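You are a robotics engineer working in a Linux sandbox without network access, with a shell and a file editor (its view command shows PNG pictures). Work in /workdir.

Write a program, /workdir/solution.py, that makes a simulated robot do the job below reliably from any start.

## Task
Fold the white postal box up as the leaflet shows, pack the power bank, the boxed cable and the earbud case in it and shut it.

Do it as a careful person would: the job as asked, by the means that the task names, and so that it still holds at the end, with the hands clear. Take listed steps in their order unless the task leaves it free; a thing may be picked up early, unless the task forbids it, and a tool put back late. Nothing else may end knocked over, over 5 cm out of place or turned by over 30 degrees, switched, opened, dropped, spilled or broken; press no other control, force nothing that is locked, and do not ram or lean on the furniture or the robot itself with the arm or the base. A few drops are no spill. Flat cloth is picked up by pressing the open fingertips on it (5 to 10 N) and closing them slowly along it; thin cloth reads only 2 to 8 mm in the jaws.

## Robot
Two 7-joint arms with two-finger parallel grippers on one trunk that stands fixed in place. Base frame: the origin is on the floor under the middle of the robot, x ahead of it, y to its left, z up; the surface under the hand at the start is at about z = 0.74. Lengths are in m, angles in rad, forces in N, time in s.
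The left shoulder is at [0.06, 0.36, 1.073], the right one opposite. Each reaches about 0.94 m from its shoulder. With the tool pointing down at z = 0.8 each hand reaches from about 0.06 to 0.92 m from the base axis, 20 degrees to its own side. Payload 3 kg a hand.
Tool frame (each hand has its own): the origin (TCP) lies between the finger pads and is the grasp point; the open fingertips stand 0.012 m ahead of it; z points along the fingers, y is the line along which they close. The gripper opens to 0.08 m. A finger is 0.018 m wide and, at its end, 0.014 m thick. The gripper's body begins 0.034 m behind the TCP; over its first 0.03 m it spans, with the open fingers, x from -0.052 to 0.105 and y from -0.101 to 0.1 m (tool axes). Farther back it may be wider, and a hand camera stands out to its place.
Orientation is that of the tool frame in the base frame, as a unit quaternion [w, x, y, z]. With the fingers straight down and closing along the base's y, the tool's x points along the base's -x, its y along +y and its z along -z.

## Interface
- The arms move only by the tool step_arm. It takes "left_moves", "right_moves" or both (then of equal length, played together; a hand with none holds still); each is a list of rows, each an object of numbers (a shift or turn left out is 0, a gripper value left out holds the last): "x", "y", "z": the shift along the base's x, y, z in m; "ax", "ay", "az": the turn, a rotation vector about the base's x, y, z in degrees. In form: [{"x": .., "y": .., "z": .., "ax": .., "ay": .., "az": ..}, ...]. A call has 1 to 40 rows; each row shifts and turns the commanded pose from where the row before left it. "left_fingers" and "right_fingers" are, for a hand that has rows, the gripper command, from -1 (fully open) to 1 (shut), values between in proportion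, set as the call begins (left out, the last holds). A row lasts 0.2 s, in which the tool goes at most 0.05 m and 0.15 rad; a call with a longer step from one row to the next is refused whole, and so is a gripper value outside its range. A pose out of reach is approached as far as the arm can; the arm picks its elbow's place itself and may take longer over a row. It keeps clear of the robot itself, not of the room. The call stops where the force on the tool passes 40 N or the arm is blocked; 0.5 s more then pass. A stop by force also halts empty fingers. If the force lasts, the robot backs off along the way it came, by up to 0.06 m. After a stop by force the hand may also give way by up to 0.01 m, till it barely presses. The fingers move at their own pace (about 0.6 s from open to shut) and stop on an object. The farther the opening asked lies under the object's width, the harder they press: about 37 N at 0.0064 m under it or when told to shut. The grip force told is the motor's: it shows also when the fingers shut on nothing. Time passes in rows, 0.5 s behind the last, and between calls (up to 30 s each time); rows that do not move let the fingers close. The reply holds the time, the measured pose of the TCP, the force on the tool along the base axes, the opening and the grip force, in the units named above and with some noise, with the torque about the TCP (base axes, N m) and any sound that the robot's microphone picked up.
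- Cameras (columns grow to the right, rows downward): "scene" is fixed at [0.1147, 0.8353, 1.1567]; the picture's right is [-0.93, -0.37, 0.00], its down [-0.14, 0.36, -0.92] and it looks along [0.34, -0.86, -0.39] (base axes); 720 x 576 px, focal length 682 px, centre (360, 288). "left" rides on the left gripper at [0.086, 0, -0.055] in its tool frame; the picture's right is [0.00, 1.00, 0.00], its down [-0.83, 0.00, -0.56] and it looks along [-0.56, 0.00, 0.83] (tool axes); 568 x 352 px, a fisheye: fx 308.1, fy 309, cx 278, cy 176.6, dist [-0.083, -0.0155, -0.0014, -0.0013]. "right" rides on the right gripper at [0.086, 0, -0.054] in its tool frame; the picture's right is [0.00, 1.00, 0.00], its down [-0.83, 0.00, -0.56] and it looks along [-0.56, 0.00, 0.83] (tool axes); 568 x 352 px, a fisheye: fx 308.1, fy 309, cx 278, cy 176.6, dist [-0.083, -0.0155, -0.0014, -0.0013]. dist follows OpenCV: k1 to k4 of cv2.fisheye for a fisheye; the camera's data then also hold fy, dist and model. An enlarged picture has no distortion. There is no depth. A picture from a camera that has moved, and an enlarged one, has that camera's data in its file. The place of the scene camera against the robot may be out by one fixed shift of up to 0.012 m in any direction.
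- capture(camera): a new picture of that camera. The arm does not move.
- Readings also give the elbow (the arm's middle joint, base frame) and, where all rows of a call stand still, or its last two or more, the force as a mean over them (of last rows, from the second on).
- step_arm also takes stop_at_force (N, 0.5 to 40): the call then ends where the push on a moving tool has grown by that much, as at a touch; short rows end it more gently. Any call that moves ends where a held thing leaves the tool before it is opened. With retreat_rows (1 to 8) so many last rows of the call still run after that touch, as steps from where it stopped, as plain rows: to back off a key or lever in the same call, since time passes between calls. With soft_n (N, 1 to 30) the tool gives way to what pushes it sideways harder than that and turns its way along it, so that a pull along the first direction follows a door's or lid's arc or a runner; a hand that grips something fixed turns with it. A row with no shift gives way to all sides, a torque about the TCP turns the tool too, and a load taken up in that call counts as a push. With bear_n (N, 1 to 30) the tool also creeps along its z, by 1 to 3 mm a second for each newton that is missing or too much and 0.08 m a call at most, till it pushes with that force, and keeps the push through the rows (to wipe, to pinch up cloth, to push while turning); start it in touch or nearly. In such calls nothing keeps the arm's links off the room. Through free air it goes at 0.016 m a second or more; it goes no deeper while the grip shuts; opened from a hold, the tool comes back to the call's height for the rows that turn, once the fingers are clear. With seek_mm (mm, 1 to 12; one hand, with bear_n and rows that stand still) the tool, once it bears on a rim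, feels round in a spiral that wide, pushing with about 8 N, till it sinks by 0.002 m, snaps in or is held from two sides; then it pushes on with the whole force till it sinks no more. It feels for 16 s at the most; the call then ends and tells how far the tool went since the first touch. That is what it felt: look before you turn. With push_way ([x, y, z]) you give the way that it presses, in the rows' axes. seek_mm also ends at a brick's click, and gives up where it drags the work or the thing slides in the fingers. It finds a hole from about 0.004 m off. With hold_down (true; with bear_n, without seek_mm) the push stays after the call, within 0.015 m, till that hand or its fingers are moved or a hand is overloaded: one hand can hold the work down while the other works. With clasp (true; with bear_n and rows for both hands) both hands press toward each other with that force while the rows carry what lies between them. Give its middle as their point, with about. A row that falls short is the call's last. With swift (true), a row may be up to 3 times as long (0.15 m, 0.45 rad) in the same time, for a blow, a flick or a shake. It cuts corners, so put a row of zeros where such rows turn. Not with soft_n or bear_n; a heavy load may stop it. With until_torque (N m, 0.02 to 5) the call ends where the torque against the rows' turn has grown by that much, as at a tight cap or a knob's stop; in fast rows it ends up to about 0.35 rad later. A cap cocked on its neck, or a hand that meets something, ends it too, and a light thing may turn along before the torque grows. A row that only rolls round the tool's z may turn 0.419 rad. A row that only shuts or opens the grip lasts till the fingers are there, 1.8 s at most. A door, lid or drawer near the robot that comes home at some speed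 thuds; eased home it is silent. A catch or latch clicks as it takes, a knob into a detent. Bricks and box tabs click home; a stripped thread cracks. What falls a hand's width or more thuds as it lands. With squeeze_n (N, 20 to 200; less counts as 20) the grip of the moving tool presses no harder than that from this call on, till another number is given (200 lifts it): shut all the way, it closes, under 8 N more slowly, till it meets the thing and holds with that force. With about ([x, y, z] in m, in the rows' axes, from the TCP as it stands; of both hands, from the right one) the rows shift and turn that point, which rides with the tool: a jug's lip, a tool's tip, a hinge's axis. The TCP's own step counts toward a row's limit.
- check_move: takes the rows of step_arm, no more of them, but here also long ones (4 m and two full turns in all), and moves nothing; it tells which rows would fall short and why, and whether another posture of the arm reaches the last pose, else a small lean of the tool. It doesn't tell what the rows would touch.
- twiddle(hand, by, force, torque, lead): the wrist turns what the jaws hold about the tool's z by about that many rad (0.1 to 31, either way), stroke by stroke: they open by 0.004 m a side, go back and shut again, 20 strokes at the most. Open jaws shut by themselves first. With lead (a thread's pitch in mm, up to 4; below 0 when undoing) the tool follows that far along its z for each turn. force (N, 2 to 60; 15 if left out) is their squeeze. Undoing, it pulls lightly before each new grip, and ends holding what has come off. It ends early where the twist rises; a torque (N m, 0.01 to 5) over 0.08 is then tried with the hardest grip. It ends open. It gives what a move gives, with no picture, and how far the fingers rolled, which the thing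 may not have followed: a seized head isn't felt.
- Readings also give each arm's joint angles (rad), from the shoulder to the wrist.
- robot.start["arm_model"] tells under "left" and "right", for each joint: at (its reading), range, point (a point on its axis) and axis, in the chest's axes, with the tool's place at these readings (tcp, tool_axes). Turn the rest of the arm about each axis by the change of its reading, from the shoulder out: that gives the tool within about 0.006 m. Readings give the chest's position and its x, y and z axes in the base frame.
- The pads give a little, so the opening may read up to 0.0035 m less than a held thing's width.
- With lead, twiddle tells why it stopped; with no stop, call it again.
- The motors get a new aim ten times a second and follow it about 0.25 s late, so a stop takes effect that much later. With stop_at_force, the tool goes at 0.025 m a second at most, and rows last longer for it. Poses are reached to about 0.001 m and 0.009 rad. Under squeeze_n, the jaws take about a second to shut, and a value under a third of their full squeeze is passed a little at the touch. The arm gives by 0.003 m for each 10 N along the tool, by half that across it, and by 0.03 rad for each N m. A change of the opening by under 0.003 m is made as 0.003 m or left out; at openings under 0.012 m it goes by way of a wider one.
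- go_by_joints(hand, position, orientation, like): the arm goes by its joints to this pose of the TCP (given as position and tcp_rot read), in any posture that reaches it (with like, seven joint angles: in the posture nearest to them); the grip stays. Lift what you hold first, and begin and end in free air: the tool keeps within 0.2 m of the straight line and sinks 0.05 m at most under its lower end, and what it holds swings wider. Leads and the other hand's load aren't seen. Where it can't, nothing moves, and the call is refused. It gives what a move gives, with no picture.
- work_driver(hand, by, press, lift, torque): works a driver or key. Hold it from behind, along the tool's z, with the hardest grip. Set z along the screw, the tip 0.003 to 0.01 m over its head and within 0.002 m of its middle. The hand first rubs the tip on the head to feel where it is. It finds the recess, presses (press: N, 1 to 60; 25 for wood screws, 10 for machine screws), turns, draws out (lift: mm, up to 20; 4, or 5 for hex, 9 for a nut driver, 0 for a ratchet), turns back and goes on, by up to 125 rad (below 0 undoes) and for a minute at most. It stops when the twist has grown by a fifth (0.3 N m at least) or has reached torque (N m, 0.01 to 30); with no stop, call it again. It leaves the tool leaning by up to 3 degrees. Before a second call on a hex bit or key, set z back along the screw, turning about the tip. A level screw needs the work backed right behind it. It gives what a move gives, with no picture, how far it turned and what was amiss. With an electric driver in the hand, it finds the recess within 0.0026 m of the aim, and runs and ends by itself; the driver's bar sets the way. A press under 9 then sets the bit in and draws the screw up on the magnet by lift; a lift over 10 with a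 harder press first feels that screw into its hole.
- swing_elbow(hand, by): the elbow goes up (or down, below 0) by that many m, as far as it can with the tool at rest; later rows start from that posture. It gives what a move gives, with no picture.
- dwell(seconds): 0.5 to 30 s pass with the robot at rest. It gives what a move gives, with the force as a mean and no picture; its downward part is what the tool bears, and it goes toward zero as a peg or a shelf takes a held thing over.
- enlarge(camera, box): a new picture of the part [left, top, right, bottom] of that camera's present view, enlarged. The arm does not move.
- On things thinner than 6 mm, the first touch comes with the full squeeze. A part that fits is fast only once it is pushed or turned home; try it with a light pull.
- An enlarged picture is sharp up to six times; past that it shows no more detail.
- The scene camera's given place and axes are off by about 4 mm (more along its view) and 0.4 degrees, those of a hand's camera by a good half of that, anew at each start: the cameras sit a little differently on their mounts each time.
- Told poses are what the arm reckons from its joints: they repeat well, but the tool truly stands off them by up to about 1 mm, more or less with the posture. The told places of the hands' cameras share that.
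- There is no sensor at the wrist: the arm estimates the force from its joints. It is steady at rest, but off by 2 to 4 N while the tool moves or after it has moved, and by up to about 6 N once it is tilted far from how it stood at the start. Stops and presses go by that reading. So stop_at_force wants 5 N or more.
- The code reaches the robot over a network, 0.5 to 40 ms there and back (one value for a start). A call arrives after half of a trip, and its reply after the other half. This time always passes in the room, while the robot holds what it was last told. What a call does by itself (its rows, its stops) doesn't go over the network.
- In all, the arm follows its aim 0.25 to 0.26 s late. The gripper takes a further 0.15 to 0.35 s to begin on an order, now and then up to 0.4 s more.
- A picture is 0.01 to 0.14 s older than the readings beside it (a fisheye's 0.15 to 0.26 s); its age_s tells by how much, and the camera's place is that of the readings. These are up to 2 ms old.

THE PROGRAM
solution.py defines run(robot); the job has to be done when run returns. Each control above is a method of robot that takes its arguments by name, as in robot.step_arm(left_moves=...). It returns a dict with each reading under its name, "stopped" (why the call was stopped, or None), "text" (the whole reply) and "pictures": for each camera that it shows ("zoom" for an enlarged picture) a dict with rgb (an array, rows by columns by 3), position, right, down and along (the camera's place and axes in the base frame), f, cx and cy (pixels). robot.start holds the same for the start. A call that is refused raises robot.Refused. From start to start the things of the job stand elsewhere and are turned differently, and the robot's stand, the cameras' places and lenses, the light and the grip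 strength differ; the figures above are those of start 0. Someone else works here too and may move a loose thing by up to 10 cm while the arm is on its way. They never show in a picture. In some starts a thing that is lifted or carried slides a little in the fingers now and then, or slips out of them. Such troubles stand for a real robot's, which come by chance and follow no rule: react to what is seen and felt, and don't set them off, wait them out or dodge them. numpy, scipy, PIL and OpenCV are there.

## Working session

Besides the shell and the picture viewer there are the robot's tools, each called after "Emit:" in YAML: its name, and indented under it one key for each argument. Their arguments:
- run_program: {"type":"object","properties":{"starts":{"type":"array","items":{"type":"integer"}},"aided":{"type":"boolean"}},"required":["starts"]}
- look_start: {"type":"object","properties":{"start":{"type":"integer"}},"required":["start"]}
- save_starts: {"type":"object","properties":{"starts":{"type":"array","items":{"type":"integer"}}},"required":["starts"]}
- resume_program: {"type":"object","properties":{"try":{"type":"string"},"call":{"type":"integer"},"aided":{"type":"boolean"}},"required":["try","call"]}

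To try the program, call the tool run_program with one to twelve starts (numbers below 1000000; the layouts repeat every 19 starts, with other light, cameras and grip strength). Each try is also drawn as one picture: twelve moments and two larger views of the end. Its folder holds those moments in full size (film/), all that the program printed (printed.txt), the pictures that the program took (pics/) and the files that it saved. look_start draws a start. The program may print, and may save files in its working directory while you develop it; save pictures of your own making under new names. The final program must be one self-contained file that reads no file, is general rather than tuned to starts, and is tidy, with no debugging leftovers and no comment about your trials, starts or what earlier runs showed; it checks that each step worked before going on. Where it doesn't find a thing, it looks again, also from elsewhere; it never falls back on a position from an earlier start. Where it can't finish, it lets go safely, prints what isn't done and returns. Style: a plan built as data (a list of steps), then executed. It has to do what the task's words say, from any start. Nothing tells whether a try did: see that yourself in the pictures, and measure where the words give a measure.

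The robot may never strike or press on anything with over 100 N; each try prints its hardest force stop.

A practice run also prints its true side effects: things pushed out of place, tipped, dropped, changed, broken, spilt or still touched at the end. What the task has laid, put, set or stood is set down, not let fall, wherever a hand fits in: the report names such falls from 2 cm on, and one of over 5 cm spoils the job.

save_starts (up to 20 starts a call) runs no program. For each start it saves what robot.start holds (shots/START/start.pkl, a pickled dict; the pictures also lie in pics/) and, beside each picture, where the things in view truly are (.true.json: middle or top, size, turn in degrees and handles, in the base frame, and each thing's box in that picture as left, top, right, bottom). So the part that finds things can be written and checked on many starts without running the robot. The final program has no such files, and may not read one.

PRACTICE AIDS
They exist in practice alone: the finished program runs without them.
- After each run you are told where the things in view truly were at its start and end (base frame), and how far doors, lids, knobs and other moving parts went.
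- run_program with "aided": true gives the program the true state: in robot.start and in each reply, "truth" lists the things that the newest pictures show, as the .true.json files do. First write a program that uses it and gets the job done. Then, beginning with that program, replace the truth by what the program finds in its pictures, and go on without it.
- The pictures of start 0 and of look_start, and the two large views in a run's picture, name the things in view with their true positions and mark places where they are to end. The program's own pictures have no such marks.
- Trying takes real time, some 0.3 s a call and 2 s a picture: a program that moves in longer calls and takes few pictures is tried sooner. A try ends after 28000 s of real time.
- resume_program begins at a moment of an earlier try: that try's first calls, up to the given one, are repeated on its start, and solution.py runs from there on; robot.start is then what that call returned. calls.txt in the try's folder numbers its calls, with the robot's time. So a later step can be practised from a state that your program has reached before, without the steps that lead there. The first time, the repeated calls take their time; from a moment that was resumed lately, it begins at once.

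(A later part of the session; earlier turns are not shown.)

```bash
cd /workdir && sed -n 1,420p dev/fold.py
```

```text
# ---------------------------------------------------------------- the job

FINGER = 14                     # a fingertip's thickness
SAFE = 80                       # the fingertips travel at this height
LOW = 34                        # and at this one close to a shoulder
PUSH = 15                       # the force in N against a flap's edge that lifts it by friction
HOLD = 26                       # and the force that holds the box down meanwhile
GRIP = 6                        # an item is held with the fingertips this far over its bottom
FRONT = (45, 6.9, 43.5)         # front wall, wall top and inner wall
LOCKED = {"front wall": 89.5, "wall top": 82, "inner wall": 97,
          **{word + name: 90 for word in SIDES.values() for name in ("side", "front ear")}}
ANY_ANGLE = range(124)
BERTHS = {                      # where each item's middle is to lie, and how far behind that it is gripped
    "earbud case": (0, -27, 0), "power bank": (-49, 3, 18), "boxed cable": (49, 3, 18),
}
ROOM = Frame(0, 0, 0)
OWN_SIDE = dict(zip(HANDS, (1, -1)))
OTHER = dict(zip(HANDS, HANDS[::-1]))

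# What a stretch of work needs, in the box's axes: the rectangles that have to
# be free of items, and the outermost points that each wrist is taken to.
Work = namedtuple("Work", "room lid_wrist front_wrist")
ON_FRONT = Work([(-195, 195, -250, 375), (-90, 90, -315, 0)], [(0, 55)], [(-150, -150), (157, -88)])
ON_BACK = Work([(-195, 195, -130, 375)], [], [(157, 88), (104, 156)])
ON_LID = Work(ON_BACK.room, [(-65, 372), (106, 317), (49, 21)], [(49, 21), (0, 102)])


def from_shoulder(hand, places):
    return np.linalg.norm(places - np.multiply(SHOULDER, (1, OWN_SIDE[hand])), axis=-1)


def chain(lengths, angles):
    """The end of a row of panels folded by `angles`: how far out, how high, and its slope."""
    slopes = np.cumsum(angles)
    return np.dot(lengths, cos(slopes)), np.dot(lengths, sin(slopes)), slopes[-1]


def patch(polygons, margin=0):
    """The cells of GRID within `margin` mm of these polygons."""
    free = np.ones(GRID.shape[:2], np.uint8)
    for polygon in polygons:
        cv2.fillPoly(free, [cells(polygon)], 0)
    return cv2.distanceTransform(free, cv2.DIST_L2, 5) * CELL * 1000 <= margin


def rectangle(frame, left, right, front, back):
    return frame.world([(left, front, 0), (right, front, 0), (right, back, 0), (left, back, 0)])


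def footprint(state, margin):
    return patch([rim for rim, _ in folded(state).values()], margin)


def require(condition, complaint):
    if not condition:
        raise Failed(complaint)


class Flap:
    """A flap's place, and how the outer finger's pad meets its edge."""

    def __init__(self, box, hinge, out, yaw, aside, width=80):
        """The wrist leans `aside` degrees toward the camera, so that one corner of the pad is the lowest."""
        self.box, self.hinge, self.out = box, np.array(hinge), np.array(out)
        self.yaw, self.aside, self.width = yaw, aside, width
        self.outward = box.axes @ [*out, 0]

    def pose(self, along, up, tilt=2.5):
        """The tool's pose with the pad's corner that far out from the hinge and that high.
        The wrist is tilted a little away from the flap, so that this corner bites into its edge."""
        camera = -np.array([cos(self.yaw), sin(self.yaw)])
        part = self.width / 2 * self.out + 8.5 * np.sign(self.aside) * camera
        lean = self.aside * camera + tilt * self.out
        return self.box.pose((*(self.hinge + along * self.out), up), self.yaw, lean, part)

    def corner(self, pose):
        """How far out and how high the pad's corner is with the tool at `pose`."""
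        place, rot = self.pose(0, 0)
        point = self.box.local(pose[0] + pose[1] @ rot.T @ (self.box.world((*self.hinge, 0)) - place))
        return (point[:2] - self.hinge) @ self.out, point[2]


class Job:
    def __init__(self, robot):
        self.robot, self.arms = robot, Arms(robot)
        self.state = dict.fromkeys([*PLACE, *PANELS, *MOUNTS["left"], *MOUNTS["right"]], 0.0)
        self.unsure = {}            # panels moved since the last look, and the angles that they may stand at
        self.items = {}             # where each item was last seen
        self.holds = {}             # where each hand holds the box down
        self.load = None            # how to put back the item that is being carried
        self.postures = ELBOW_OUT, ELBOW_OUT        # of the arms at the lid's end and at the front
        self.table = self.within = self.target = self.room = None
        self.attempt = 0

    @property
    def box(self):
        return placed(self.state)

    # ------------------------------------------------------------ getting about

    def go(self, hand, poses, **options):
        self.holds.pop(hand, None)
        self.arms.move({hand: poses}, **options)

    def insist(self, hand, pose, **options):
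        """Goes on to the pose although the card, slipping between the fingers, ends the move early."""
        for _ in range(20):
            with suppress(Slipped):
                return self.go(hand, [pose], **options)
        raise Failed("the hand doesn't get on")

    def raised(self, pose, height):
        return np.array([*pose[0][:2], max(pose[0][2], TABLE_Z + (height + TIP) / 1000)]), pose[1]

    def rise(self, hand, height=SAFE, **options):
        shift = off_shoulder(self.arms.aim[hand][0])
        if np.linalg.norm(shift) > 0.005:
            place, rot = self.raised(self.arms.aim[hand], LOW)
            self.insist(hand, (place, rot), **options)
            self.insist(hand, (place + shift, rot), **options)
        above = self.raised(self.arms.aim[hand], height)
        if above[0][2] > self.arms.aim[hand][0][2] + 0.002:
            self.insist(hand, above, **options)

    def in_lane(self, pose, y):
        """The same pose at travelling height in the lane at y, off the other hand."""
        x, _, z = self.box.local(pose[0])
        return self.raised((self.box.world((x, y, z)), pose[1]), SAFE)

    def leave(self, hand, lane):
        self.rise(hand)
        self.go(hand, [self.in_lane(self.arms.aim[hand], lane)])

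    def park(self, hand, y, yaw, posture=ELBOW_OUT):
        """Takes the hand aside and gives its arm a fresh posture there."""
        pose = placed({**self.target, "x": max(self.target["x"], 0.46)}).pose((0, y, max(170, self.height("floor") + 45)), yaw)
        with suppress(Failed):
            self.rise(hand)
            self.go(hand, [(pose[0], self.arms.aim[hand][1])], jaws={hand: 80})
        require(self.arms.pose(hand)[0][2] > TABLE_Z + SAFE / 1000, "the hand doesn't come clear of the box")
        self.arms.by_joints(hand, pose, posture, -abs(yaw))

    def freshen(self, *postures):
        self.postures = postures or self.postures
        for hand in HANDS:
            with suppress(Failed):
                self.rise(hand, pace=15)
        self.park(self.box.lid_hand, 330, -90, self.postures[0])
        self.park(self.box.front_hand, -135, 90, self.postures[1])

    def press(self, hand, spot, yaw, lean, force, width=80):
        """Brings the fingertips down on the flat card, till they press straight down with that force."""
        def at(height):
            return self.box.pose((*spot, height), yaw, lean)

        hop = 14 if np.linalg.norm(self.arms.aim[hand][0] - at(0)[0]) < 0.03 else SAFE
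        self.rise(hand, hop)
        self.go(hand, [at(hop)], jaws={hand: width})
        self.go(hand, [at(14)], pace=25)
        free = self.arms.force(hand) * [1, 1, 0]
        self.go(hand, [at(2 * HALF - 0.2 * force)], pace=4, rest=1)
        for _ in range(3):
            lack = [0, 0, force] - (self.arms.force(hand) - free)
            if np.abs(lack).max() < 3:
                break
            place, rot = self.arms.aim[hand]
            self.go(hand, [(place - lack * [0.0003, 0.0003, 0.00025], rot)], pace=3, rest=1)

    def hold(self, hand, spot, yaw, lean, force, width=80):
        """One hand holds the box down there, and the other looks where the box lies then."""
        if self.holds.get(hand) != (spot, yaw, lean):
            self.stand_back(OTHER[hand])
            self.press(hand, spot, yaw, lean, force, width)
            self.look(OTHER[hand])
            off = self.arms.pose(hand)[0] - self.box.pose((*spot, 0), yaw, lean)[0]
            require(np.linalg.norm(off[:2]) < 0.008, "the box has moved")
            self.holds[hand] = spot, yaw, lean

    def let_go(self):
        """Puts back what is carried, and takes the hands off the box and apart, the higher one first."""
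        if self.load and self.in_jaws(*self.load[:2]):
            with suppress(Failed):
                self.put(*self.load)
        self.load = None
        for hand in sorted(HANDS, key=lambda hand: -self.arms.pose(hand)[0][2]):
            self.arms.aim[hand], opening = self.arms.pose(hand), self.arms.opening(hand)
            with suppress(Failed):
                if opening > 3:
                    self.insist(hand, self.arms.aim[hand], jaws={hand: 80 if self.unsure else min(opening + 7, 80)}, squeeze_n=200)
                self.rise(hand, pace=15)
                place, rot = self.arms.aim[hand]
                place = place + [0, 0.04 * OWN_SIDE[hand], 0]
                self.insist(hand, (place + off_shoulder(place), rot))

    # ------------------------------------------------------------ looking

    def picture(self, hand):
        own, other, jaw = self.arms.pose(hand), self.arms.pose(OTHER[hand]), self.arms.opening(hand) / 2
        hidden = [block(other, (-36, 36), (-104, 104), (-125, -32)), block(other, (-55, 55), (-55, 55), (-300, -50))]
        hidden += [block(own, (-11, 11), (max(jaw - 2, 30) * side, 66 * side), (-30, 13)) for side in SIDES]
        return Picture(hand, self.robot.capture(camera=hand)["pictures"][hand], self.state, hidden)

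    def stand_back(self, hand, view=None):
        """Takes the hand to where it sees the box from its own end and is out of the other's way."""
        view = view or (self.box.pose((0, -135, 170), 90) if hand == self.box.front_hand else self.box.pose((0, 330, 170), -90))
        (place, rot), view = self.arms.aim[hand], (view[0] + off_shoulder(view[0]), view[1])
        if np.linalg.norm(place - view[0]) > 0.01 or np.abs(rot - view[1]).max() > 0.05:
            self.go(hand, [self.raised((place, rot), SAFE), (view[0], rot), view], jaws={hand: 80}, rest=1)
            self.arms.reckon(hand)

    def believe(self, guess, pictures):
        """Measures where the box lies and how the panels stand that were moved, if the pictures bear that out."""
        hidden = self.holds and "front wall" in self.unsure     # too little else shows beside the holding hand
        state = measured(guess, pictures, self.unsure, {} if hidden else PLACE)
        on_edge, on_card, on_table = sum(picture.agreement(state) for picture in pictures) / len(pictures)
        require(on_edge > 50 and on_table < 0.08 * on_card, "the box doesn't lie as expected")
        self.state, self.unsure = state, {}

    def views(self, *hands):
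        for hand in hands:
            self.stand_back(hand)
        return list(map(self.picture, hands))

    def look(self, *hands):
        self.believe(self.state, self.views(*hands))

    def look_over_lid(self):
        """Looks from above the lid, whose raised flap would hide it from farther back."""
        self.stand_back(self.box.lid_hand, self.box.pose((0, 220, 190), -90, (0, -15)))
        self.believe(self.state, [self.picture(self.box.lid_hand)])

    def find_box_again(self, pictures):
        found = find_box(self.state, pictures, self.state["yaw"] + steps(-45, 45, 3), self.table)
        self.believe(max(self.state, found, key=lambda state: likeness(state, pictures)), pictures)

    def height(self, name):
        """How high the panel and what hangs on it reach over the flat card."""
        faces = folded(self.state)
        top = max(faces[panel][0][:, 2].max() for panel in hanging_on(name) if "ear" not in panel.split())
        return 1000 * (top - TABLE_Z) - HALF

    def overview(self):
        """Pictures of the whole table from high above; each attempt takes them from elsewhere."""
        pictures, y = [], 200 + 50 * (self.attempt % 3)
        self.holds.clear()
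        self.arms.move({hand: [self.raised(self.arms.aim[hand], 350)] for hand in HANDS}, jaws=dict.fromkeys(HANDS, 80))
        for x, lean in ((470, 0), (410, 22)):
            self.arms.move({hand: [ROOM.pose((x, y * side, 390), 0, (lean, 0))] for hand, side in OWN_SIDE.items()}, rest=1)
            pictures += map(self.picture, HANDS)
        return pictures

    def find_items(self, pictures):
        """Notes where the pictures show the items, and returns the names of those that they don't."""
        lost = []
        for name in ITEMS:
            places = [place for picture in pictures for place in [find_item(self.state, picture, name, self.within)] if place]
            if places:
                self.items[name] = min(places, key=lambda place: place.doubt)
            else:
                lost.append(name)
        return lost

    def survey(self):
        """Finds the blank, the table's free top and the items, and learns from the blank how the cameras sit."""
        pictures = self.overview()
        for hand, side in OWN_SIDE.items():
            self.arms.by_joints(hand, ROOM.pose((450, 200 * side, 230), -90 * side), ELBOW_OUT, -90)
        self.arms.wait(0.5)
        close_ups = list(map(self.picture, HANDS))
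        state = fitted(find_box(self.state, pictures, range(-178, 180, 3), True), pictures, PLACE)
        mounts = {key: 2.5 if i < 3 else 0.3 for hand in HANDS for i, key in enumerate(MOUNTS[hand])}
        self.believe(fitted(state, pictures + close_ups, {**PLACE, **mounts}, (6, 3, 2)), pictures + close_ups)
        self.table, self.within = find_table(self.state, pictures)
        lost = self.find_items(pictures + close_ups)
        require(not lost, "not found: " + ", ".join(lost))

    def take_stock(self):
        """After a mishap: lets go, finds the box and the items anew, and puts the box back where it is worked."""
        self.let_go()
        if not self.target:
            return
        self.freshen()
        pictures = self.overview()
        self.find_items(pictures)
        self.find_box_again(pictures)
        self.freshen()
        self.look(*HANDS)
        if self.state["back wall"] < 20 and self.astray() > 30:
            self.clear_the_way()
            self.drag()

    # ------------------------------------------------------------ making room

    def outline_of(self, name):
        (length, width), item = ITEMS[name], self.items[name]
        return rectangle(Frame(*item.middle, item.angle), -length / 2, length / 2, -width / 2, width / 2)

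    def on_the_way(self, share):
        """The state with the box dragged that share of the way to its target."""
        spin = (self.target["yaw"] - self.state["yaw"] + 180) % 360 - 180
        return {**self.state, "yaw": self.state["yaw"] + share * spin,
                **{key: self.state[key] + share * (self.target[key] - self.state[key]) for key in "xy"}}

    def astray(self):
        """How far the box's ends lie off their target; along the box it matters half as much."""
        ends = np.array([(0, -175, 0), (0, 300, 0)])
        return np.abs((placed(self.target).local(self.box.world(ends)) - ends) * (1, 0.5, 0)).max()

    def make_room(self, work):
        """Picks a place for the box where the hands reach all that this work needs, and clears it."""
        def cost(target):
            box, strain = placed(target), 0
            cramped = patch([rectangle(box, -168, 202, -195, 320)]) & ~self.table
            for hand, points in ((box.lid_hand, work.lid_wrist), (box.front_hand, work.front_wrist)):
                for point in points:
                    distance = from_shoulder(hand, box.world((*point, 0))[:2])
                    strain += max(ELBOW_ROOM - distance, 0, distance - REACH)
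            return abs(target["x"] - wish["x"]) + abs(target["y"] - wish["y"]) / 2 + CELL * cramped.sum() / 20 + 30 * strain

        mirror, self.room = self.box.mirror, work.room
        wish = self.target or {"x": 0.5, "y": -0.06 * mirror, "yaw": 90 - 90 * mirror}
        self.target = min(({**wish, "x": x, "y": y * mirror} for x in steps(0.35, 0.72, 0.005) for y in steps(-0.26, 0.08, 0.01)), key=cost)
        self.clear_the_way()

    def clear_the_way(self):
        """Sets aside the items that lie where the box is dragged and worked, or too close to a shoulder."""
        needed = patch([rectangle(placed(self.target), *sides) for sides in self.room])
        for share in steps(0, 1, 0.2):
            needed |= footprint(self.on_the_way(share), 20)
        for name in sorted(ITEMS, key=lambda name: -abs(self.items[name].middle[1])):
            in_the_way = (patch([self.outline_of(name)]) & needed).any() or off_shoulder(self.items[name].middle).any()
            if in_the_way and not self.in_box(name):
                hand, lean = self.approach(name)
                taken = needed | ~self.table | patch([self.outline_of(other) for other in ITEMS if other != name], 15)
                room = cv2.distanceTransform(np.uint8(~taken), cv2.DIST_L2, 5) * CELL * 1000
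                handy = (GRID[..., 0] > 0.39) & (np.abs(GRID[..., 1] - 0.35 * OWN_SIDE[hand]) < 0.27) & (from_shoulder(hand, GRID) < 0.74)
                spots = GRID[handy & (room > ITEMS[name][0] / 2 + 20)]
                require(len(spots), "there is no room for the %s" % name)
                spot = spots[np.linalg.norm(spots - self.items[name].middle, axis=1).argmin()]
                self.pick(hand, name, LOW)
                self.put(hand, name, ROOM.pose((*1000 * spot, 0), 0, (lean, 0)), LOW)
                self.withdraw(hand)

    def drag(self):
        """Drags the box to its target with fingertips pressed on it. Once walls stand in the way one hand has to do.
        The wrists go ahead of the fingertips, which would otherwise dig in."""
        grips, ways = {self.box.lid_hand: ((0, 205), -90)}, {}
        if self.height("floor") < 30:
            grips[self.box.front_hand] = (0, -50), 90
        else:
            self.withdraw(self.box.front_hand)
        for hand, (spot, yaw) in grips.items():
            lean = 0, 8 * np.sign(self.box.local(placed(self.target).world((*spot, 0)))[1] - spot[1])
            self.press(hand, spot, yaw, lean, 11, 60)
            way = [placed(self.on_the_way(share)).pose((*spot, 0), yaw, lean) for share in steps(0, 1, min(2 / self.astray(), 0.5))]
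            ways[hand] = [(place + self.arms.aim[hand][0] - way[0][0], rot) for place, rot in way]
        self.arms.move(ways, bear_n=9)
        self.arms.move({hand: [self.raised(self.arms.aim[hand], SAFE)] for hand in grips}, pace=20, rest=1)
        for hand in grips:
            self.arms.reckon(hand)
        self.state = self.on_the_way(1)
        self.freshen()
        self.find_box_again(self.views(*HANDS))

    def square_up(self, tolerance):
        self.freshen()
        self.look(self.box.front_hand)
        for limit in (tolerance, 7, tolerance, tolerance):
            if self.astray() <= limit:
                break
            self.drag()
        require(self.astray() < tolerance + 5, "the box doesn't follow the fingers")

    # ------------------------------------------------------------ handling the items

    def withdraw(self, hand):
        """Takes the hand up and to its own side, clear of the leaflet."""
        self.rise(hand, 170)
        place, rot = self.arms.aim[hand]
        self.go(hand, [(np.array([max(self.target["x"], 0.43), 0.33 * OWN_SIDE[hand], place[2]]), rot)])

    def in_jaws(self, hand, name):
        return abs(self.arms.opening(hand) - ITEMS[name][1]) < 5

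    def look_at(self, hand, name):
        near = np.linalg.norm(GRID - self.items[name].middle, axis=-1) < 0.17
        seen = find_item(self.state, self.picture(hand), name, self.within & near)
        require(seen, "the %s isn't where it was expected" % name)
        self.items[name] = seen

    def approach(self, name, offset=0):
        """Brings a hand over the item, `offset` mm from its middle toward what is to be its back end. Close to
        the shoulder the wrist leans away from it, along the item. Returns the hand and that lean."""
        hand = HANDS[int(self.items[name].middle[1] < 0)]
        side, blocked = OWN_SIDE[hand], self.within & ~self.table
        toward_camera = offset if hand == self.box.lid_hand else -offset

        def lean(yaw):
            return 20 * np.sign(off_shoulder(self.items[name].middle) @ (cos(yaw), sin(yaw), 0))

        def over(height, yaw):
            item = self.items[name]
            yaw += (item.angle - yaw + 90) % 180 - 90
            along = np.array([cos(yaw), sin(yaw)])
            return ROOM.pose((*(1000 * item.middle - toward_camera * along), height), yaw, lean(yaw) * along)

        def beside(height):
            place, rot = over(height, yaw)
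            return place + off_shoulder(place), rot

        def awkward(yaw):
            place, rot = over(0, yaw)
            return abs(yaw * side + 60) + (patch([[place, place + 0.1 * rot[:, 0]]], 30) & blocked).sum()

        self.withdraw(OTHER[hand])
        self.withdraw(hand)
        yaw = min((y for y in self.items[name].angle + np.array([-360, -180, 0, 180]) if -180 < y * side < 60), key=awkward)
        (x, _, _), (place, rot) = self.arms.aim[hand][0], beside(170)
```

```bash
cd /workdir && sed -n 420,880p dev/fold.py
```

```text
        (x, _, _), (place, rot) = self.arms.aim[hand][0], beside(170)
        self.arms.by_joints(hand, (self.arms.aim[hand][0], rot), ELBOW_UP, yaw * side)
        self.go(hand, [(np.array([x, *place[1:]]), rot), beside(150)], jaws={hand: 80}, squeeze_n=200, rest=3)
        self.look_at(hand, name)
        for _ in range(4):
            before, height = self.items[name].middle, LOW if lean(yaw) else 60
            self.go(hand, [beside(height), over(height, yaw)], rest=3)
            self.look_at(hand, name)
            if np.linalg.norm(self.items[name].middle - before) < 0.008:
                break
        self.go(hand, [over(height, yaw)], jaws={hand: ITEMS[name][1] + 22})
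        return hand, lean(yaw)

    def pick(self, hand, name, clearance):
        """Takes the item under the hand across its width."""
        place, rot = self.arms.aim[hand]
        foot = np.array([*place[:2], TABLE_Z + TIP / 1000]), rot
        self.go(hand, [self.raised(foot, GRIP)], pace=5, stop_at_force=12)
        self.arms.grip(hand, 0, squeeze_n=20)
        self.arms.wait(0.5)
        require(self.in_jaws(hand, name), "the %s isn't in the jaws" % name)
        self.load = hand, name, foot, clearance

    def put(self, hand, name, foot, clearance, offset=None):
        """Carries the item with the fingertips at the height of `clearance`, and sets it down over `foot`.
        `offset` tells where along it the item has to be held for that."""
        def over(height):
            return foot[0] + [0, 0, (GRIP + height) / 1000], foot[1]

        length, width = ITEMS[name]
        place, rot = self.raised(self.arms.aim[hand], clearance)
        back = np.array([min(place[0], foot[0][0] + 0.06), *place[1:]])
        path = [self.raised(self.arms.aim[hand], LOW), (place + off_shoulder(place), rot), (back + off_shoulder(back), rot)]
        self.go(hand, [*path, self.raised(foot, clearance)], pace=20, spin=7, rest=2)
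        require(self.in_jaws(hand, name), "the %s has slipped out" % name)
        if offset is not None:
            expected = length / 2 - (offset if hand == self.box.lid_hand else -offset)
            reach = sticking_out(self.state, self.picture(hand), name, self.arms.pose(hand))
            require(abs(reach - expected) < 9, "the %s has slid by %.0f mm in the jaws" % (name, reach - expected))
        try:
            self.go(hand, [over(-2)], pace=5, stop_at_force=7)
        except Failed:
            require(self.arms.pose(hand)[0][2] < over(12)[0][2], "the %s doesn't reach the bottom" % name)
        self.load, self.items[name] = None, self.items[name]._replace(middle=foot[0][:2])
        self.arms.grip(hand, width + 7, squeeze_n=200)
        self.rise(hand, pace=20)
        self.go(hand, [self.raised(self.arms.aim[hand], 130)], jaws={hand: 80}, rest=2)
        self.look_at(hand, name)

    def in_box(self, name):
        return (np.abs(self.box.local((*self.items[name].middle, 0))[:2]) < (100, 75)).all()

    def packed(self, name):
        (x, y, _), item = BERTHS[name], self.items[name]
        off = self.box.local((*item.middle, 0))[:2] - (x, y)
        return abs(off[0]) < 9 and abs(off[1]) < 12 and abs(sin(item.angle - self.state["yaw"])) > cos(12)

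    def pack(self, name):
        x, y, offset = BERTHS[name]
        self.clear_the_way()
        self.look(self.box.front_hand)
        hand, lean = self.approach(name, offset)
        require(not lean, "the %s lies too close to the shoulder" % name)
        if not self.packed(name):
            self.pick(hand, name, 65)
            self.put(hand, name, self.box.pose((x, y + offset, 2 * HALF), 90 if hand == self.box.front_hand else -90), 65, offset)
        self.withdraw(hand)
        require(self.packed(name), "the %s isn't in its place" % name)

    # ------------------------------------------------------------ working a flap

    def meet_edge(self, hand, flap, length):
        """Feels for the table beside the flap's edge and slides the pad's corner lightly along it against that edge.
        Returns how far inside the edge the hand is then aimed."""
        self.go(hand, [flap.pose(length + 6, SAFE)], jaws={hand: flap.width}, rest=1)
        self.arms.reckon(hand)
        self.go(hand, [flap.pose(length + 5, 8)], pace=20)
        free = self.arms.force(hand)
        self.go(hand, [flap.pose(length + 4, -1.8)], pace=3)
        inset, level = 1.5, np.clip(flap.corner(self.arms.pose(hand))[1], -0.3, 1.7) - 1
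        self.go(hand, [flap.pose(length + 4, level)])
        while inset < 16:
            self.go(hand, [flap.pose(length - inset, level)], pace=2)
            felt = self.arms.force(hand) - free
            lack = PUSH - felt @ flap.outward
            if lack < 2:
                break
            inset, level = inset + min(0.4 * lack, 3), level + np.clip(0.2 * (felt[2] - 4), -0.8, 1.2)
        return inset

    def lift_flap(self, hand, flap, edges):
        """Pushes the pad against the flap's edge and takes it along `edges` by friction."""
        length, give, path = edges[0][0], 0.45 * PUSH, []
        inset = self.meet_edge(hand, flap, length)
        for along, up, slope in edges[1:]:
            deep, lead = give + min(slope / 6, 6), min(slope / 4, 4)
            path.append(flap.pose(along - deep * cos(slope) - lead * sin(slope) + give - inset,
                                  up - deep * sin(slope) + lead * cos(slope) - 0.5))
        self.go(hand, path, pace=6)
        self.go(hand, [flap.pose(length + 6, 0.7 * up)], pace=10)

    def strokes(self, name, least):
        """Calls for strokes, each from a fresh hold, till the panel's edge stays `least` mm over the table."""
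        for stroke in range(3):
            if self.height(name) < least:
                self.holds.clear()
                yield stroke
        require(self.height(name) >= least, "the %s is lifted by only %.0f mm" % (name, self.height(name)))

    def push_flap(self, hand, flap, length, last, dwell):
        """Pushes a flap that stands a little open on to `last` degrees and lets it come back."""
        def behind(a):
            if a <= 90:
                return flap.pose((length - 3) * cos(a) + HALF * sin(a), max(2.0, HALF + length * sin(a) - 8 - 6 * cos(a)))
            return flap.pose((length - 8) * cos(a) + HALF * sin(a), HALF + (length - 8) * sin(a) - HALF * cos(a))

        self.go(hand, [flap.pose(length + 8, SAFE)], jaws={hand: flap.width})
        self.go(hand, [flap.pose(length + 8, 20), flap.pose(length + 6, 3)], pace=15)
        self.go(hand, [behind(a) for a in steps(18, last, 7)], pace=7)
        if dwell:
            self.arms.wait(min(dwell * (1 + self.attempt), 30))
        self.go(hand, [behind(a) for a in steps(last, last / 2 - 12, 12)[1:]], pace=15)

    def check_angle(self, hand, name, least):
        self.look(hand)
        require(self.state[name] >= least, "the %s stands at only %.0f degrees" % (name, self.state[name]))

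    # ------------------------------------------------------------ the folds

    def lift_side(self, side):
        hand, name = self.box.front_hand, SIDES[side] + "side"
        for _ in self.strokes(name, 8):
            self.hold(self.box.lid_hand, (0, 28), -90, (0, 20), HOLD)
            flap = Flap(self.box, (101.6 * side, -32), (side, 0), 90, 22)
            self.unsure[name] = ANY_ANGLE
            self.go(hand, [self.in_lane(flap.pose(51, SAFE), -120)])
            self.lift_flap(hand, flap, [chain([45], [a]) for a in steps(0, 60, 2.5)])
            self.leave(hand, -120)
            self.look(hand)

    def fold_side(self, side):
        hand, name = self.box.front_hand, SIDES[side] + "side"
        self.lift_side(side)
        self.hold(self.box.lid_hand, (0, 45), -90, (0, 4), HOLD)
        flap = Flap(self.box, (101.6 * side, -52), (side, 0), 90, 20)
        self.unsure.update({name: ANY_ANGLE, **{SIDES[side] + ear: range(-38, 4) for ear in ("front ear", "back ear")}})
        self.go(hand, [self.in_lane(flap.pose(53, SAFE), -110)])
        self.push_flap(hand, flap, 45, 161, 15)
        self.leave(hand, -110)
        self.check_angle(hand, name, 82)

    def fold_ear(self, side, end):
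        """end: -1 for a front ear, 1 for a back ear. The shut fingers lean away from the ear, so
        that they push it low down and don't tip the side that it hangs on."""
        hand, name = self.box.front_hand, SIDES[side] + ("front ear" if end < 0 else "back ear")

        def behind(a, gap=0, z=11):
            off = 8.7 * abs(cos(a)) + 13 * abs(sin(a)) + HALF + gap
            inward, outward = 36 * sin(a) - off * cos(a), 36 * cos(a) + off * sin(a)
            lean = side * 6 * cos(a), end * 17 * max(sin(a), 0)
            return self.box.pose((side * (101.6 - inward), end * (73.1 + outward), z), 0, lean)

        if end < 0:
            self.hold(self.box.lid_hand, (0, 105), -90, (0, 4), 20)
        else:
            self.hold(self.box.lid_hand, (0, 250), -90, (0, 20), 22)
        self.unsure[name] = [*range(-60, -26), *range(10, 124)]      # splayed out as before, or pushed in
        self.go(hand, [self.in_lane(behind(-40, 4, 150), -150), behind(-40, 4, SAFE)], jaws={hand: 0})
        self.go(hand, [behind(-40, 4)], pace=25)
        self.go(hand, [behind(a) for a in steps(-40, 154, 10)], pace=9)
        self.arms.wait(6 * (1 + self.attempt))
        self.go(hand, [behind(a) for a in steps(154, 65, 15)[1:]], pace=15)
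        self.check_angle(hand, name, 78)

    def lift_front(self):
        hand = self.box.front_hand
        for _ in self.strokes("front wall", 10):
            self.hold(self.box.lid_hand, (0, 45), -90, (0, 4), HOLD)
            flap = Flap(self.box, (-18, -76.6), (0, -1), 180, 22, 60)
            self.unsure["inner wall"] = range(60)
            self.lift_flap(hand, flap, [chain(FRONT, (0, a, min(a, 16))) for a in steps(0, 28, 1.6)])
            self.look(hand)

    def raise_front(self):
        hand = self.box.front_hand

        def behind(angles, inset, tilt):
            along, up, slope = chain(FRONT, angles)
            steep = max(slope, 90 - tilt)
            along += HALF * sin(slope) - inset * cos(slope) - 9 * cos(steep)
            up += HALF - HALF * cos(slope) - inset * sin(slope) - 9 * sin(steep)
            return flap.pose(along, max(up, FINGER * sin(tilt)), tilt)

        self.lift_front()
        self.hold(self.box.lid_hand, (0, 45), -90, (0, 4), HOLD)
        flap = Flap(self.box, (0, -76.6), (0, -1), 0, 0, 45)
        self.unsure.update({"front wall": range(70), "inner wall": range(44)})
        self.go(hand, [flap.pose(103, SAFE, 6)], jaws={hand: 45})
        self.go(hand, [flap.pose(103, 10, 6)], pace=20)
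        self.go(hand, [flap.pose(101, 1.5, 6)], pace=3)
        self.go(hand, [behind((0, 6, 5), 5, 6), behind((1, 11, 9), 6, 6), behind((3, 16, 14), 5, 12), behind((9, 19, 16), 3, 22),
                       behind((20, 19, 16), 1, 32), *(behind((a, 18, 15), 0, 35) for a in steps(28, 68, 8))], pace=6, spin=5)
        self.arms.wait(4 * (1 + self.attempt))
        self.go(hand, [behind((a, 10, 5), -3, 35) for a in (60, 40, 20)], pace=15)
        self.look(hand)
        require(self.height("front wall") >= 53, "the front wall doesn't stay raised")

    def roll_front(self):
        if self.state["wall top"]:
            return
        if self.state["front wall"] < 80:
            self.press(self.box.lid_hand, (0, 62), -90, (0, 4), HOLD)
            self.unsure.update({"front wall": range(10, 94), "inner wall": range(184)})
            self.tip_inner_wall()
            self.curl_inner_wall()
        else:
            self.go(self.box.front_hand, [self.inner_tip(-43, z, 0, 60) for z in (SAFE, 12)], pace=15, jaws={self.box.front_hand: 60})
        self.lock_front()

    def inner_tip(self, y, z, tilt, width):
        """The front hand's pose with the inner fingertip there and the wrist tilted away from the box."""
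        return self.box.pose((0, y, z), 0, (0, -tilt), (0, width / 2))

    def slide(self, *stations):
        for y, z, tilt, width in stations:
            self.insist(self.box.front_hand, self.inner_tip(y, z, tilt, width), pace=3, spin=3, jaws={self.box.front_hand: width})

    def tip_inner_wall(self):
        """The inner finger pushes the front upright and tips the inner wall over the ears. Where the
        inner wall already hangs over that far, it is the outer finger that pushes."""
        hand, rest = self.box.front_hand, self.state["front wall"] + self.state["inner wall"]
        bent = max(rest - 77, 0) / 2

        def behind(wall, gap=0):
            along, up, slope = chain((*FRONT[:2], 14), (wall, 6 + bent, 24 + bent))
            off = HALF + gap + FINGER * max(0, sin(slope + 35))
            return self.inner_tip(-76.6 - along - off * sin(slope), max(HALF + up - off * cos(slope), 37), 35, 42)

        if rest < 128:
            path, width = [behind(30, 14), *map(behind, steps(36, 88, 6))], 42
        else:
            path, width = [self.inner_tip(y, z, 45, 80) for y, z in ((-86, 114), (-52, 80), (-26, 88))], 80
        self.go(hand, [self.in_lane(self.raised(path[0], 150), -200), self.in_lane(path[0], -200)], jaws={hand: width})
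        self.go(hand, path[:1], pace=20)
        self.go(hand, path[1:], pace=7)
        self.slide(*([(-62, 62, 35, 42), (-56, 57, 35, 42)] if width == 42 else [(-40, 76, 45, 60)]))

    def curl_inner_wall(self):
        """The hand slides down over the wall, the inner finger close to its top so that both creases there give."""
        self.slide((-45, 54, 35, 42), (-60, 55, 35, 34), (-59, 44, 32, 31), (-54, 35, 26, 31))
        self.go(self.box.lid_hand, [self.box.pose((0, y, z), -90, (0, 4)) for y, z in ((62, 16), (100, 30), (190, SAFE))], pace=15)
        self.slide((-50, 22, 8, 29), (-49.5, 11, -10, 29))

    def lock_front(self):
        """Squeezes the double wall at its foot, so that the tabs slide along the floor without
        jamming, and pushes it down till they click into their slots; if need be, again from higher up."""
        hand, self.arms.sounds = self.box.front_hand, ""
        self.slide((-44, 4, -8, 35), *((width - 80.5, 4, -5, width) for width in (27, 20, 13, 7)))
        for z, lean, width in ((4, 2, 7), (-3, 2, 7), (-9, 2, 7), (-9, -2, 7), (6, 0, 15), (15, 0, 15),
                               (14, 2, 6), (3, 2, 6), (-4, 2, 6), (-9, 2, 6), (-9, 5, 6), (-9, -2, 6)):
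            if "click" not in self.arms.sounds:
                with suppress(Failed):
                    self.insist(hand, self.box.pose((0, -73.2 - 0.7 * lean, z), 0, (5, lean)), pace=2, spin=3, jaws={hand: width})
        require("click" in self.arms.sounds, "the tabs haven't clicked home")
        self.state, self.unsure = {**self.state, **LOCKED}, {}
        self.arms.grip(hand, 20)
        self.look(hand)

    def lift_wing(self, side):
        hand, name = self.box.lid_hand, SIDES[side] + "wing"
        for _ in self.strokes(name, 7):
            self.hold(self.box.front_hand, (0, 178), 90, (0, -20), HOLD, 70)
            flap = Flap(self.box, (97 * side, 226), (side, 0), -90, 22)
            self.unsure[name] = ANY_ANGLE
            self.go(hand, [self.in_lane(flap.pose(43, SAFE), 290)])
            self.lift_flap(hand, flap, [chain([37], [a]) for a in steps(0, 60, 2.5)])
            self.leave(hand, 290)
            self.look(hand)

    def fold_wing(self, side):
        hand, name = self.box.lid_hand, SIDES[side] + "wing"
        self.lift_wing(side)
        self.hold(self.box.front_hand, (0, 178), 90, (0, -20), HOLD, 70)
        flap = Flap(self.box, (97 * side, 228), (side, 0), -90, 22)
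        self.unsure[name] = ANY_ANGLE
        self.go(hand, [self.in_lane(flap.pose(45, SAFE), 290)])
        self.push_flap(hand, flap, 37, 160, 10)
        self.leave(hand, 290)
        self.check_angle(hand, name, 86)

    def lift_lid_flap(self):
        hand = self.box.lid_hand
        for _ in self.strokes("lid flap", 7):
            self.hold(self.box.front_hand, (-12, 170), 0, (-20, 0), HOLD, 70)
            flap = Flap(self.box, (20, 264.6), (0, 1), -180, 22, 60)
            self.unsure["lid flap"] = range(50)
            self.go(hand, [self.in_lane(flap.pose(43, 150), 340)])
            self.lift_flap(hand, flap, [chain([37], [a]) for a in steps(0, 60, 2.5)])
            self.leave(hand, 340)
            self.look(hand)

    def fold_lid_flap(self):
        """The flap is left well short of upright: springing out against the wall, it will keep the lid shut."""
        hand = self.box.lid_hand
        if self.state["lid flap"] >= 57:
            return
        self.lift_lid_flap()
        self.hold(self.box.front_hand, (-12, 170), 0, (-20, 0), HOLD, 70)
        flap = Flap(self.box, (22, 264.6), (0, 1), -180, 22, 60)
        self.unsure["lid flap"] = ANY_ANGLE
        self.go(hand, [self.in_lane(flap.pose(45, 150), 340)])
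        self.push_flap(hand, flap, 37, min(138 + 8 * self.attempt, 160), 0)
        self.leave(hand, 340)
        self.park(self.box.front_hand, -135, 90)
        self.state["lid flap"] = 65
        self.look_over_lid()
        require(self.state["lid flap"] >= 57, "the lid's flap stands at only %.0f degrees" % self.state["lid flap"])

    # ------------------------------------------------------------ shutting

    def shut(self):
        if self.state["back wall"] + self.state["lid"] < 170:
            self.freshen()
            self.look(self.box.front_hand)
            self.steady_front()
            self.park(self.box.lid_hand, 330, -180)
            self.unsure.update({"back wall": range(94), "lid": range(98)})
            self.swing_lid(*self.raise_back())
            self.tuck_flap()
            self.rise(self.box.lid_hand, 230, pace=10)
            self.state["lid flap"] = 86
            self.look(self.box.front_hand)
        require(self.state["back wall"] + self.state["lid"] >= 170, "the lid doesn't stay shut")
        self.freshen()

    def steady_front(self):
        """The front hand bears on the front wall's top, leaning well back to let the lid's flap pass."""
        hand = self.box.front_hand
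        self.go(hand, [self.box.pose((0, -78, z), 90, (0, -41)) for z in (SAFE, 56)], jaws={hand: 80})
        self.go(hand, [self.box.pose((0, -76.5, 40), 90, (0, -41))], pace=3)
        self.look_over_lid()

    def raise_back(self):
        """Lifts the lid by its flap and keeps it straight, so that it is the back wall's crease that gives.
        Returns the angles that the wall and the lid are left at."""
        hand, wall, lid = self.box.lid_hand, self.state["back wall"], self.state["lid"]

        def on_flap(wall, lid, out=20):
            along, up, slope = chain((45, 143, out), (wall, lid, 68 - wall / 7))
            return self.box.pose((0, 76.6 + along, HALF + up), -180, (0, 90 - slope))

        if wall > 18:
            return wall, lid
        self.go(hand, [self.raised(on_flap(wall, lid, 60), 130), on_flap(wall, lid, 60)], jaws={hand: 24})
        self.go(hand, [on_flap(wall, lid)], pace=10)
        self.insist(hand, on_flap(wall, lid), jaws={hand: 0}, squeeze_n=20, rest=6)
        require(self.arms.opening(hand) > 0.5, "the lid's flap isn't in the jaws")
        self.go(hand, [on_flap(a, lid + min(a, 10)) for a in steps(wall, 58, 3)], pace=8, spin=4)
        self.arms.wait(6)
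        self.go(hand, [on_flap(a, lid + a / 7) for a in steps(55, 27, 7)], pace=12, spin=4)
        self.insist(hand, self.arms.aim[hand], jaws={hand: 40}, squeeze_n=200)
        self.go(hand, [on_flap(27, lid + 4, 60)], pace=15)
        return 25, lid

    def swing_lid(self, wall, lid):
        """The outer finger swings the lid over till the wings are in, then slides back behind the back wall,
        which leaves the lid under the inner finger."""
        hand, flap = self.box.lid_hand, Flap(self.box, (0, 76.6), (0, 1), -180, 0)

        def behind(wall, lid, inset, tilt, gap=0):
            along, up, slope = chain((45, 143), (wall, lid))
            steep = max(slope, 90 - tilt)
            return flap.pose(along - inset * cos(steep) + (HALF + gap) * sin(steep),
                             HALF + up - inset * sin(steep) - (HALF + gap) * cos(steep), tilt)

        start = behind(wall, lid, 11, 38, 22)
        self.go(hand, [self.raised(self.arms.aim[hand], 230), self.raised(start, 230), start], jaws={hand: 80})
        path = [behind(wall, lid, 11, 38)]
        path += [behind(a, 5 + a / 5, 11 + a / 15, 35) for a in steps(24, 90, 6) if 5 + 1.2 * a > wall + lid]
        path += [behind(90, a, 17, a + 2) for a in steps(32, 44, 6) if a == 44 or a + 90 > wall + lid]
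        path += [behind(90, 45, 80, 47, 2), behind(90, 45, 143, 47, 2)]
        self.go(hand, [*path, flap.pose(11, 48, 47), flap.pose(10, 39, 48), flap.pose(1.4, 39, 48)], pace=8, spin=4)

    def tuck_flap(self):
        """The sides of the front hand's fingers lead the flap's edge in over the front wall, and the lid is pressed home."""
        hand, other = self.box.front_hand, self.box.lid_hand
        brace = Flap(self.box, (0, 76.6), (0, 1), -180, 0)

        def edge(y, z):
            return self.box.pose((0, y, z), 90, (0, -22), (0, 8.5))

        self.go(hand, [self.box.pose((0, y, 56), 90, (0, -41)) for y in (-84, -125)], pace=10)
        self.go(other, [brace.pose(1.4, 35, 28)], pace=4, spin=3)
        self.go(hand, [edge(-108, 66)], pace=10)
        self.go(hand, [edge(-88, 65), edge(-76, 59), edge(-61, 56)], pace=3)
        self.arms.move({hand: [edge(-62, 56), edge(-66, 56)], other: [brace.pose(1.4, 33, 18)]}, pace=1.5, spin=2)
        self.go(hand, [edge(-90, 60), edge(-130, 90)], pace=10)
        self.go(other, [brace.pose(1.4, 34, 9)], pace=2, spin=2)
        self.arms.wait(min(10 * (1 + self.attempt), 30))


# ---------------------------------------------------------------- the plan

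PLAN = [
    ("find the things", Job.survey),
    ("make room for the work on the front", Job.make_room, ON_FRONT),
    ("lay the blank square", Job.square_up, 7),
    ("lift the far side", Job.lift_side, 1),
    ("lift the near side", Job.lift_side, -1),
    ("fold the far side up", Job.fold_side, 1),
    ("fold the near side up", Job.fold_side, -1),
    ("raise the elbow at the front", Job.freshen, ELBOW_OUT, ELBOW_UP),
    ("fold the far front ear in", Job.fold_ear, 1, -1),
    ("fold the near front ear in", Job.fold_ear, -1, -1),
    ("lift the front", Job.lift_front),
    ("raise the front wall", Job.raise_front),
    ("roll the inner wall in", Job.roll_front),
    ("make room for the work on the back", Job.make_room, ON_BACK),
    ("lay the box square", Job.square_up, 25),
    ("fold the far back ear in", Job.fold_ear, 1, 1),
    ("fold the near back ear in", Job.fold_ear, -1, 1),
    ("make room for the work on the lid", Job.make_room, ON_LID),
    ("lay the box square again", Job.square_up, 20),
    ("turn both elbows out", Job.freshen, ELBOW_OUT, ELBOW_OUT),
    ("lift the far wing", Job.lift_wing, 1),
    ("fold the far wing up", Job.fold_wing, 1),
    ("raise the elbow at the lid", Job.freshen, ELBOW_UP, ELBOW_OUT),
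    ("lift the near wing", Job.lift_wing, -1),
    ("fold the near wing up", Job.fold_wing, -1),
    ("turn both elbows out again", Job.freshen, ELBOW_OUT, ELBOW_OUT),
    ("lift the lid's flap", Job.lift_lid_flap),
    ("fold the lid's flap up", Job.fold_lid_flap),
    *(("pack the " + name, Job.pack, name) for name in ITEMS),
    ("shut the lid", Job.shut),
]
TRIES = 5


def carry_out(job, move, arguments):
    """Does one step; after a mishap it takes stock and tries again. Tells whether the step worked."""
    for job.attempt in range(TRIES):
        try:
            if job.attempt:
                job.take_stock()
            move(job, *arguments)
            return True
        except (Failed, job.robot.Refused) as trouble:
            print("  %s" % trouble)
    return False


def run(robot):
    job = Job(robot)
    for number, (title, move, *arguments) in enumerate(PLAN):
        print(title)
        if not carry_out(job, move, arguments):
            with suppress(Failed, robot.Refused):
                job.let_go()
            print("Not done: " + "; ".join(step[0] for step in PLAN[number:]))
            return
    print("The box is packed and shut.")
```

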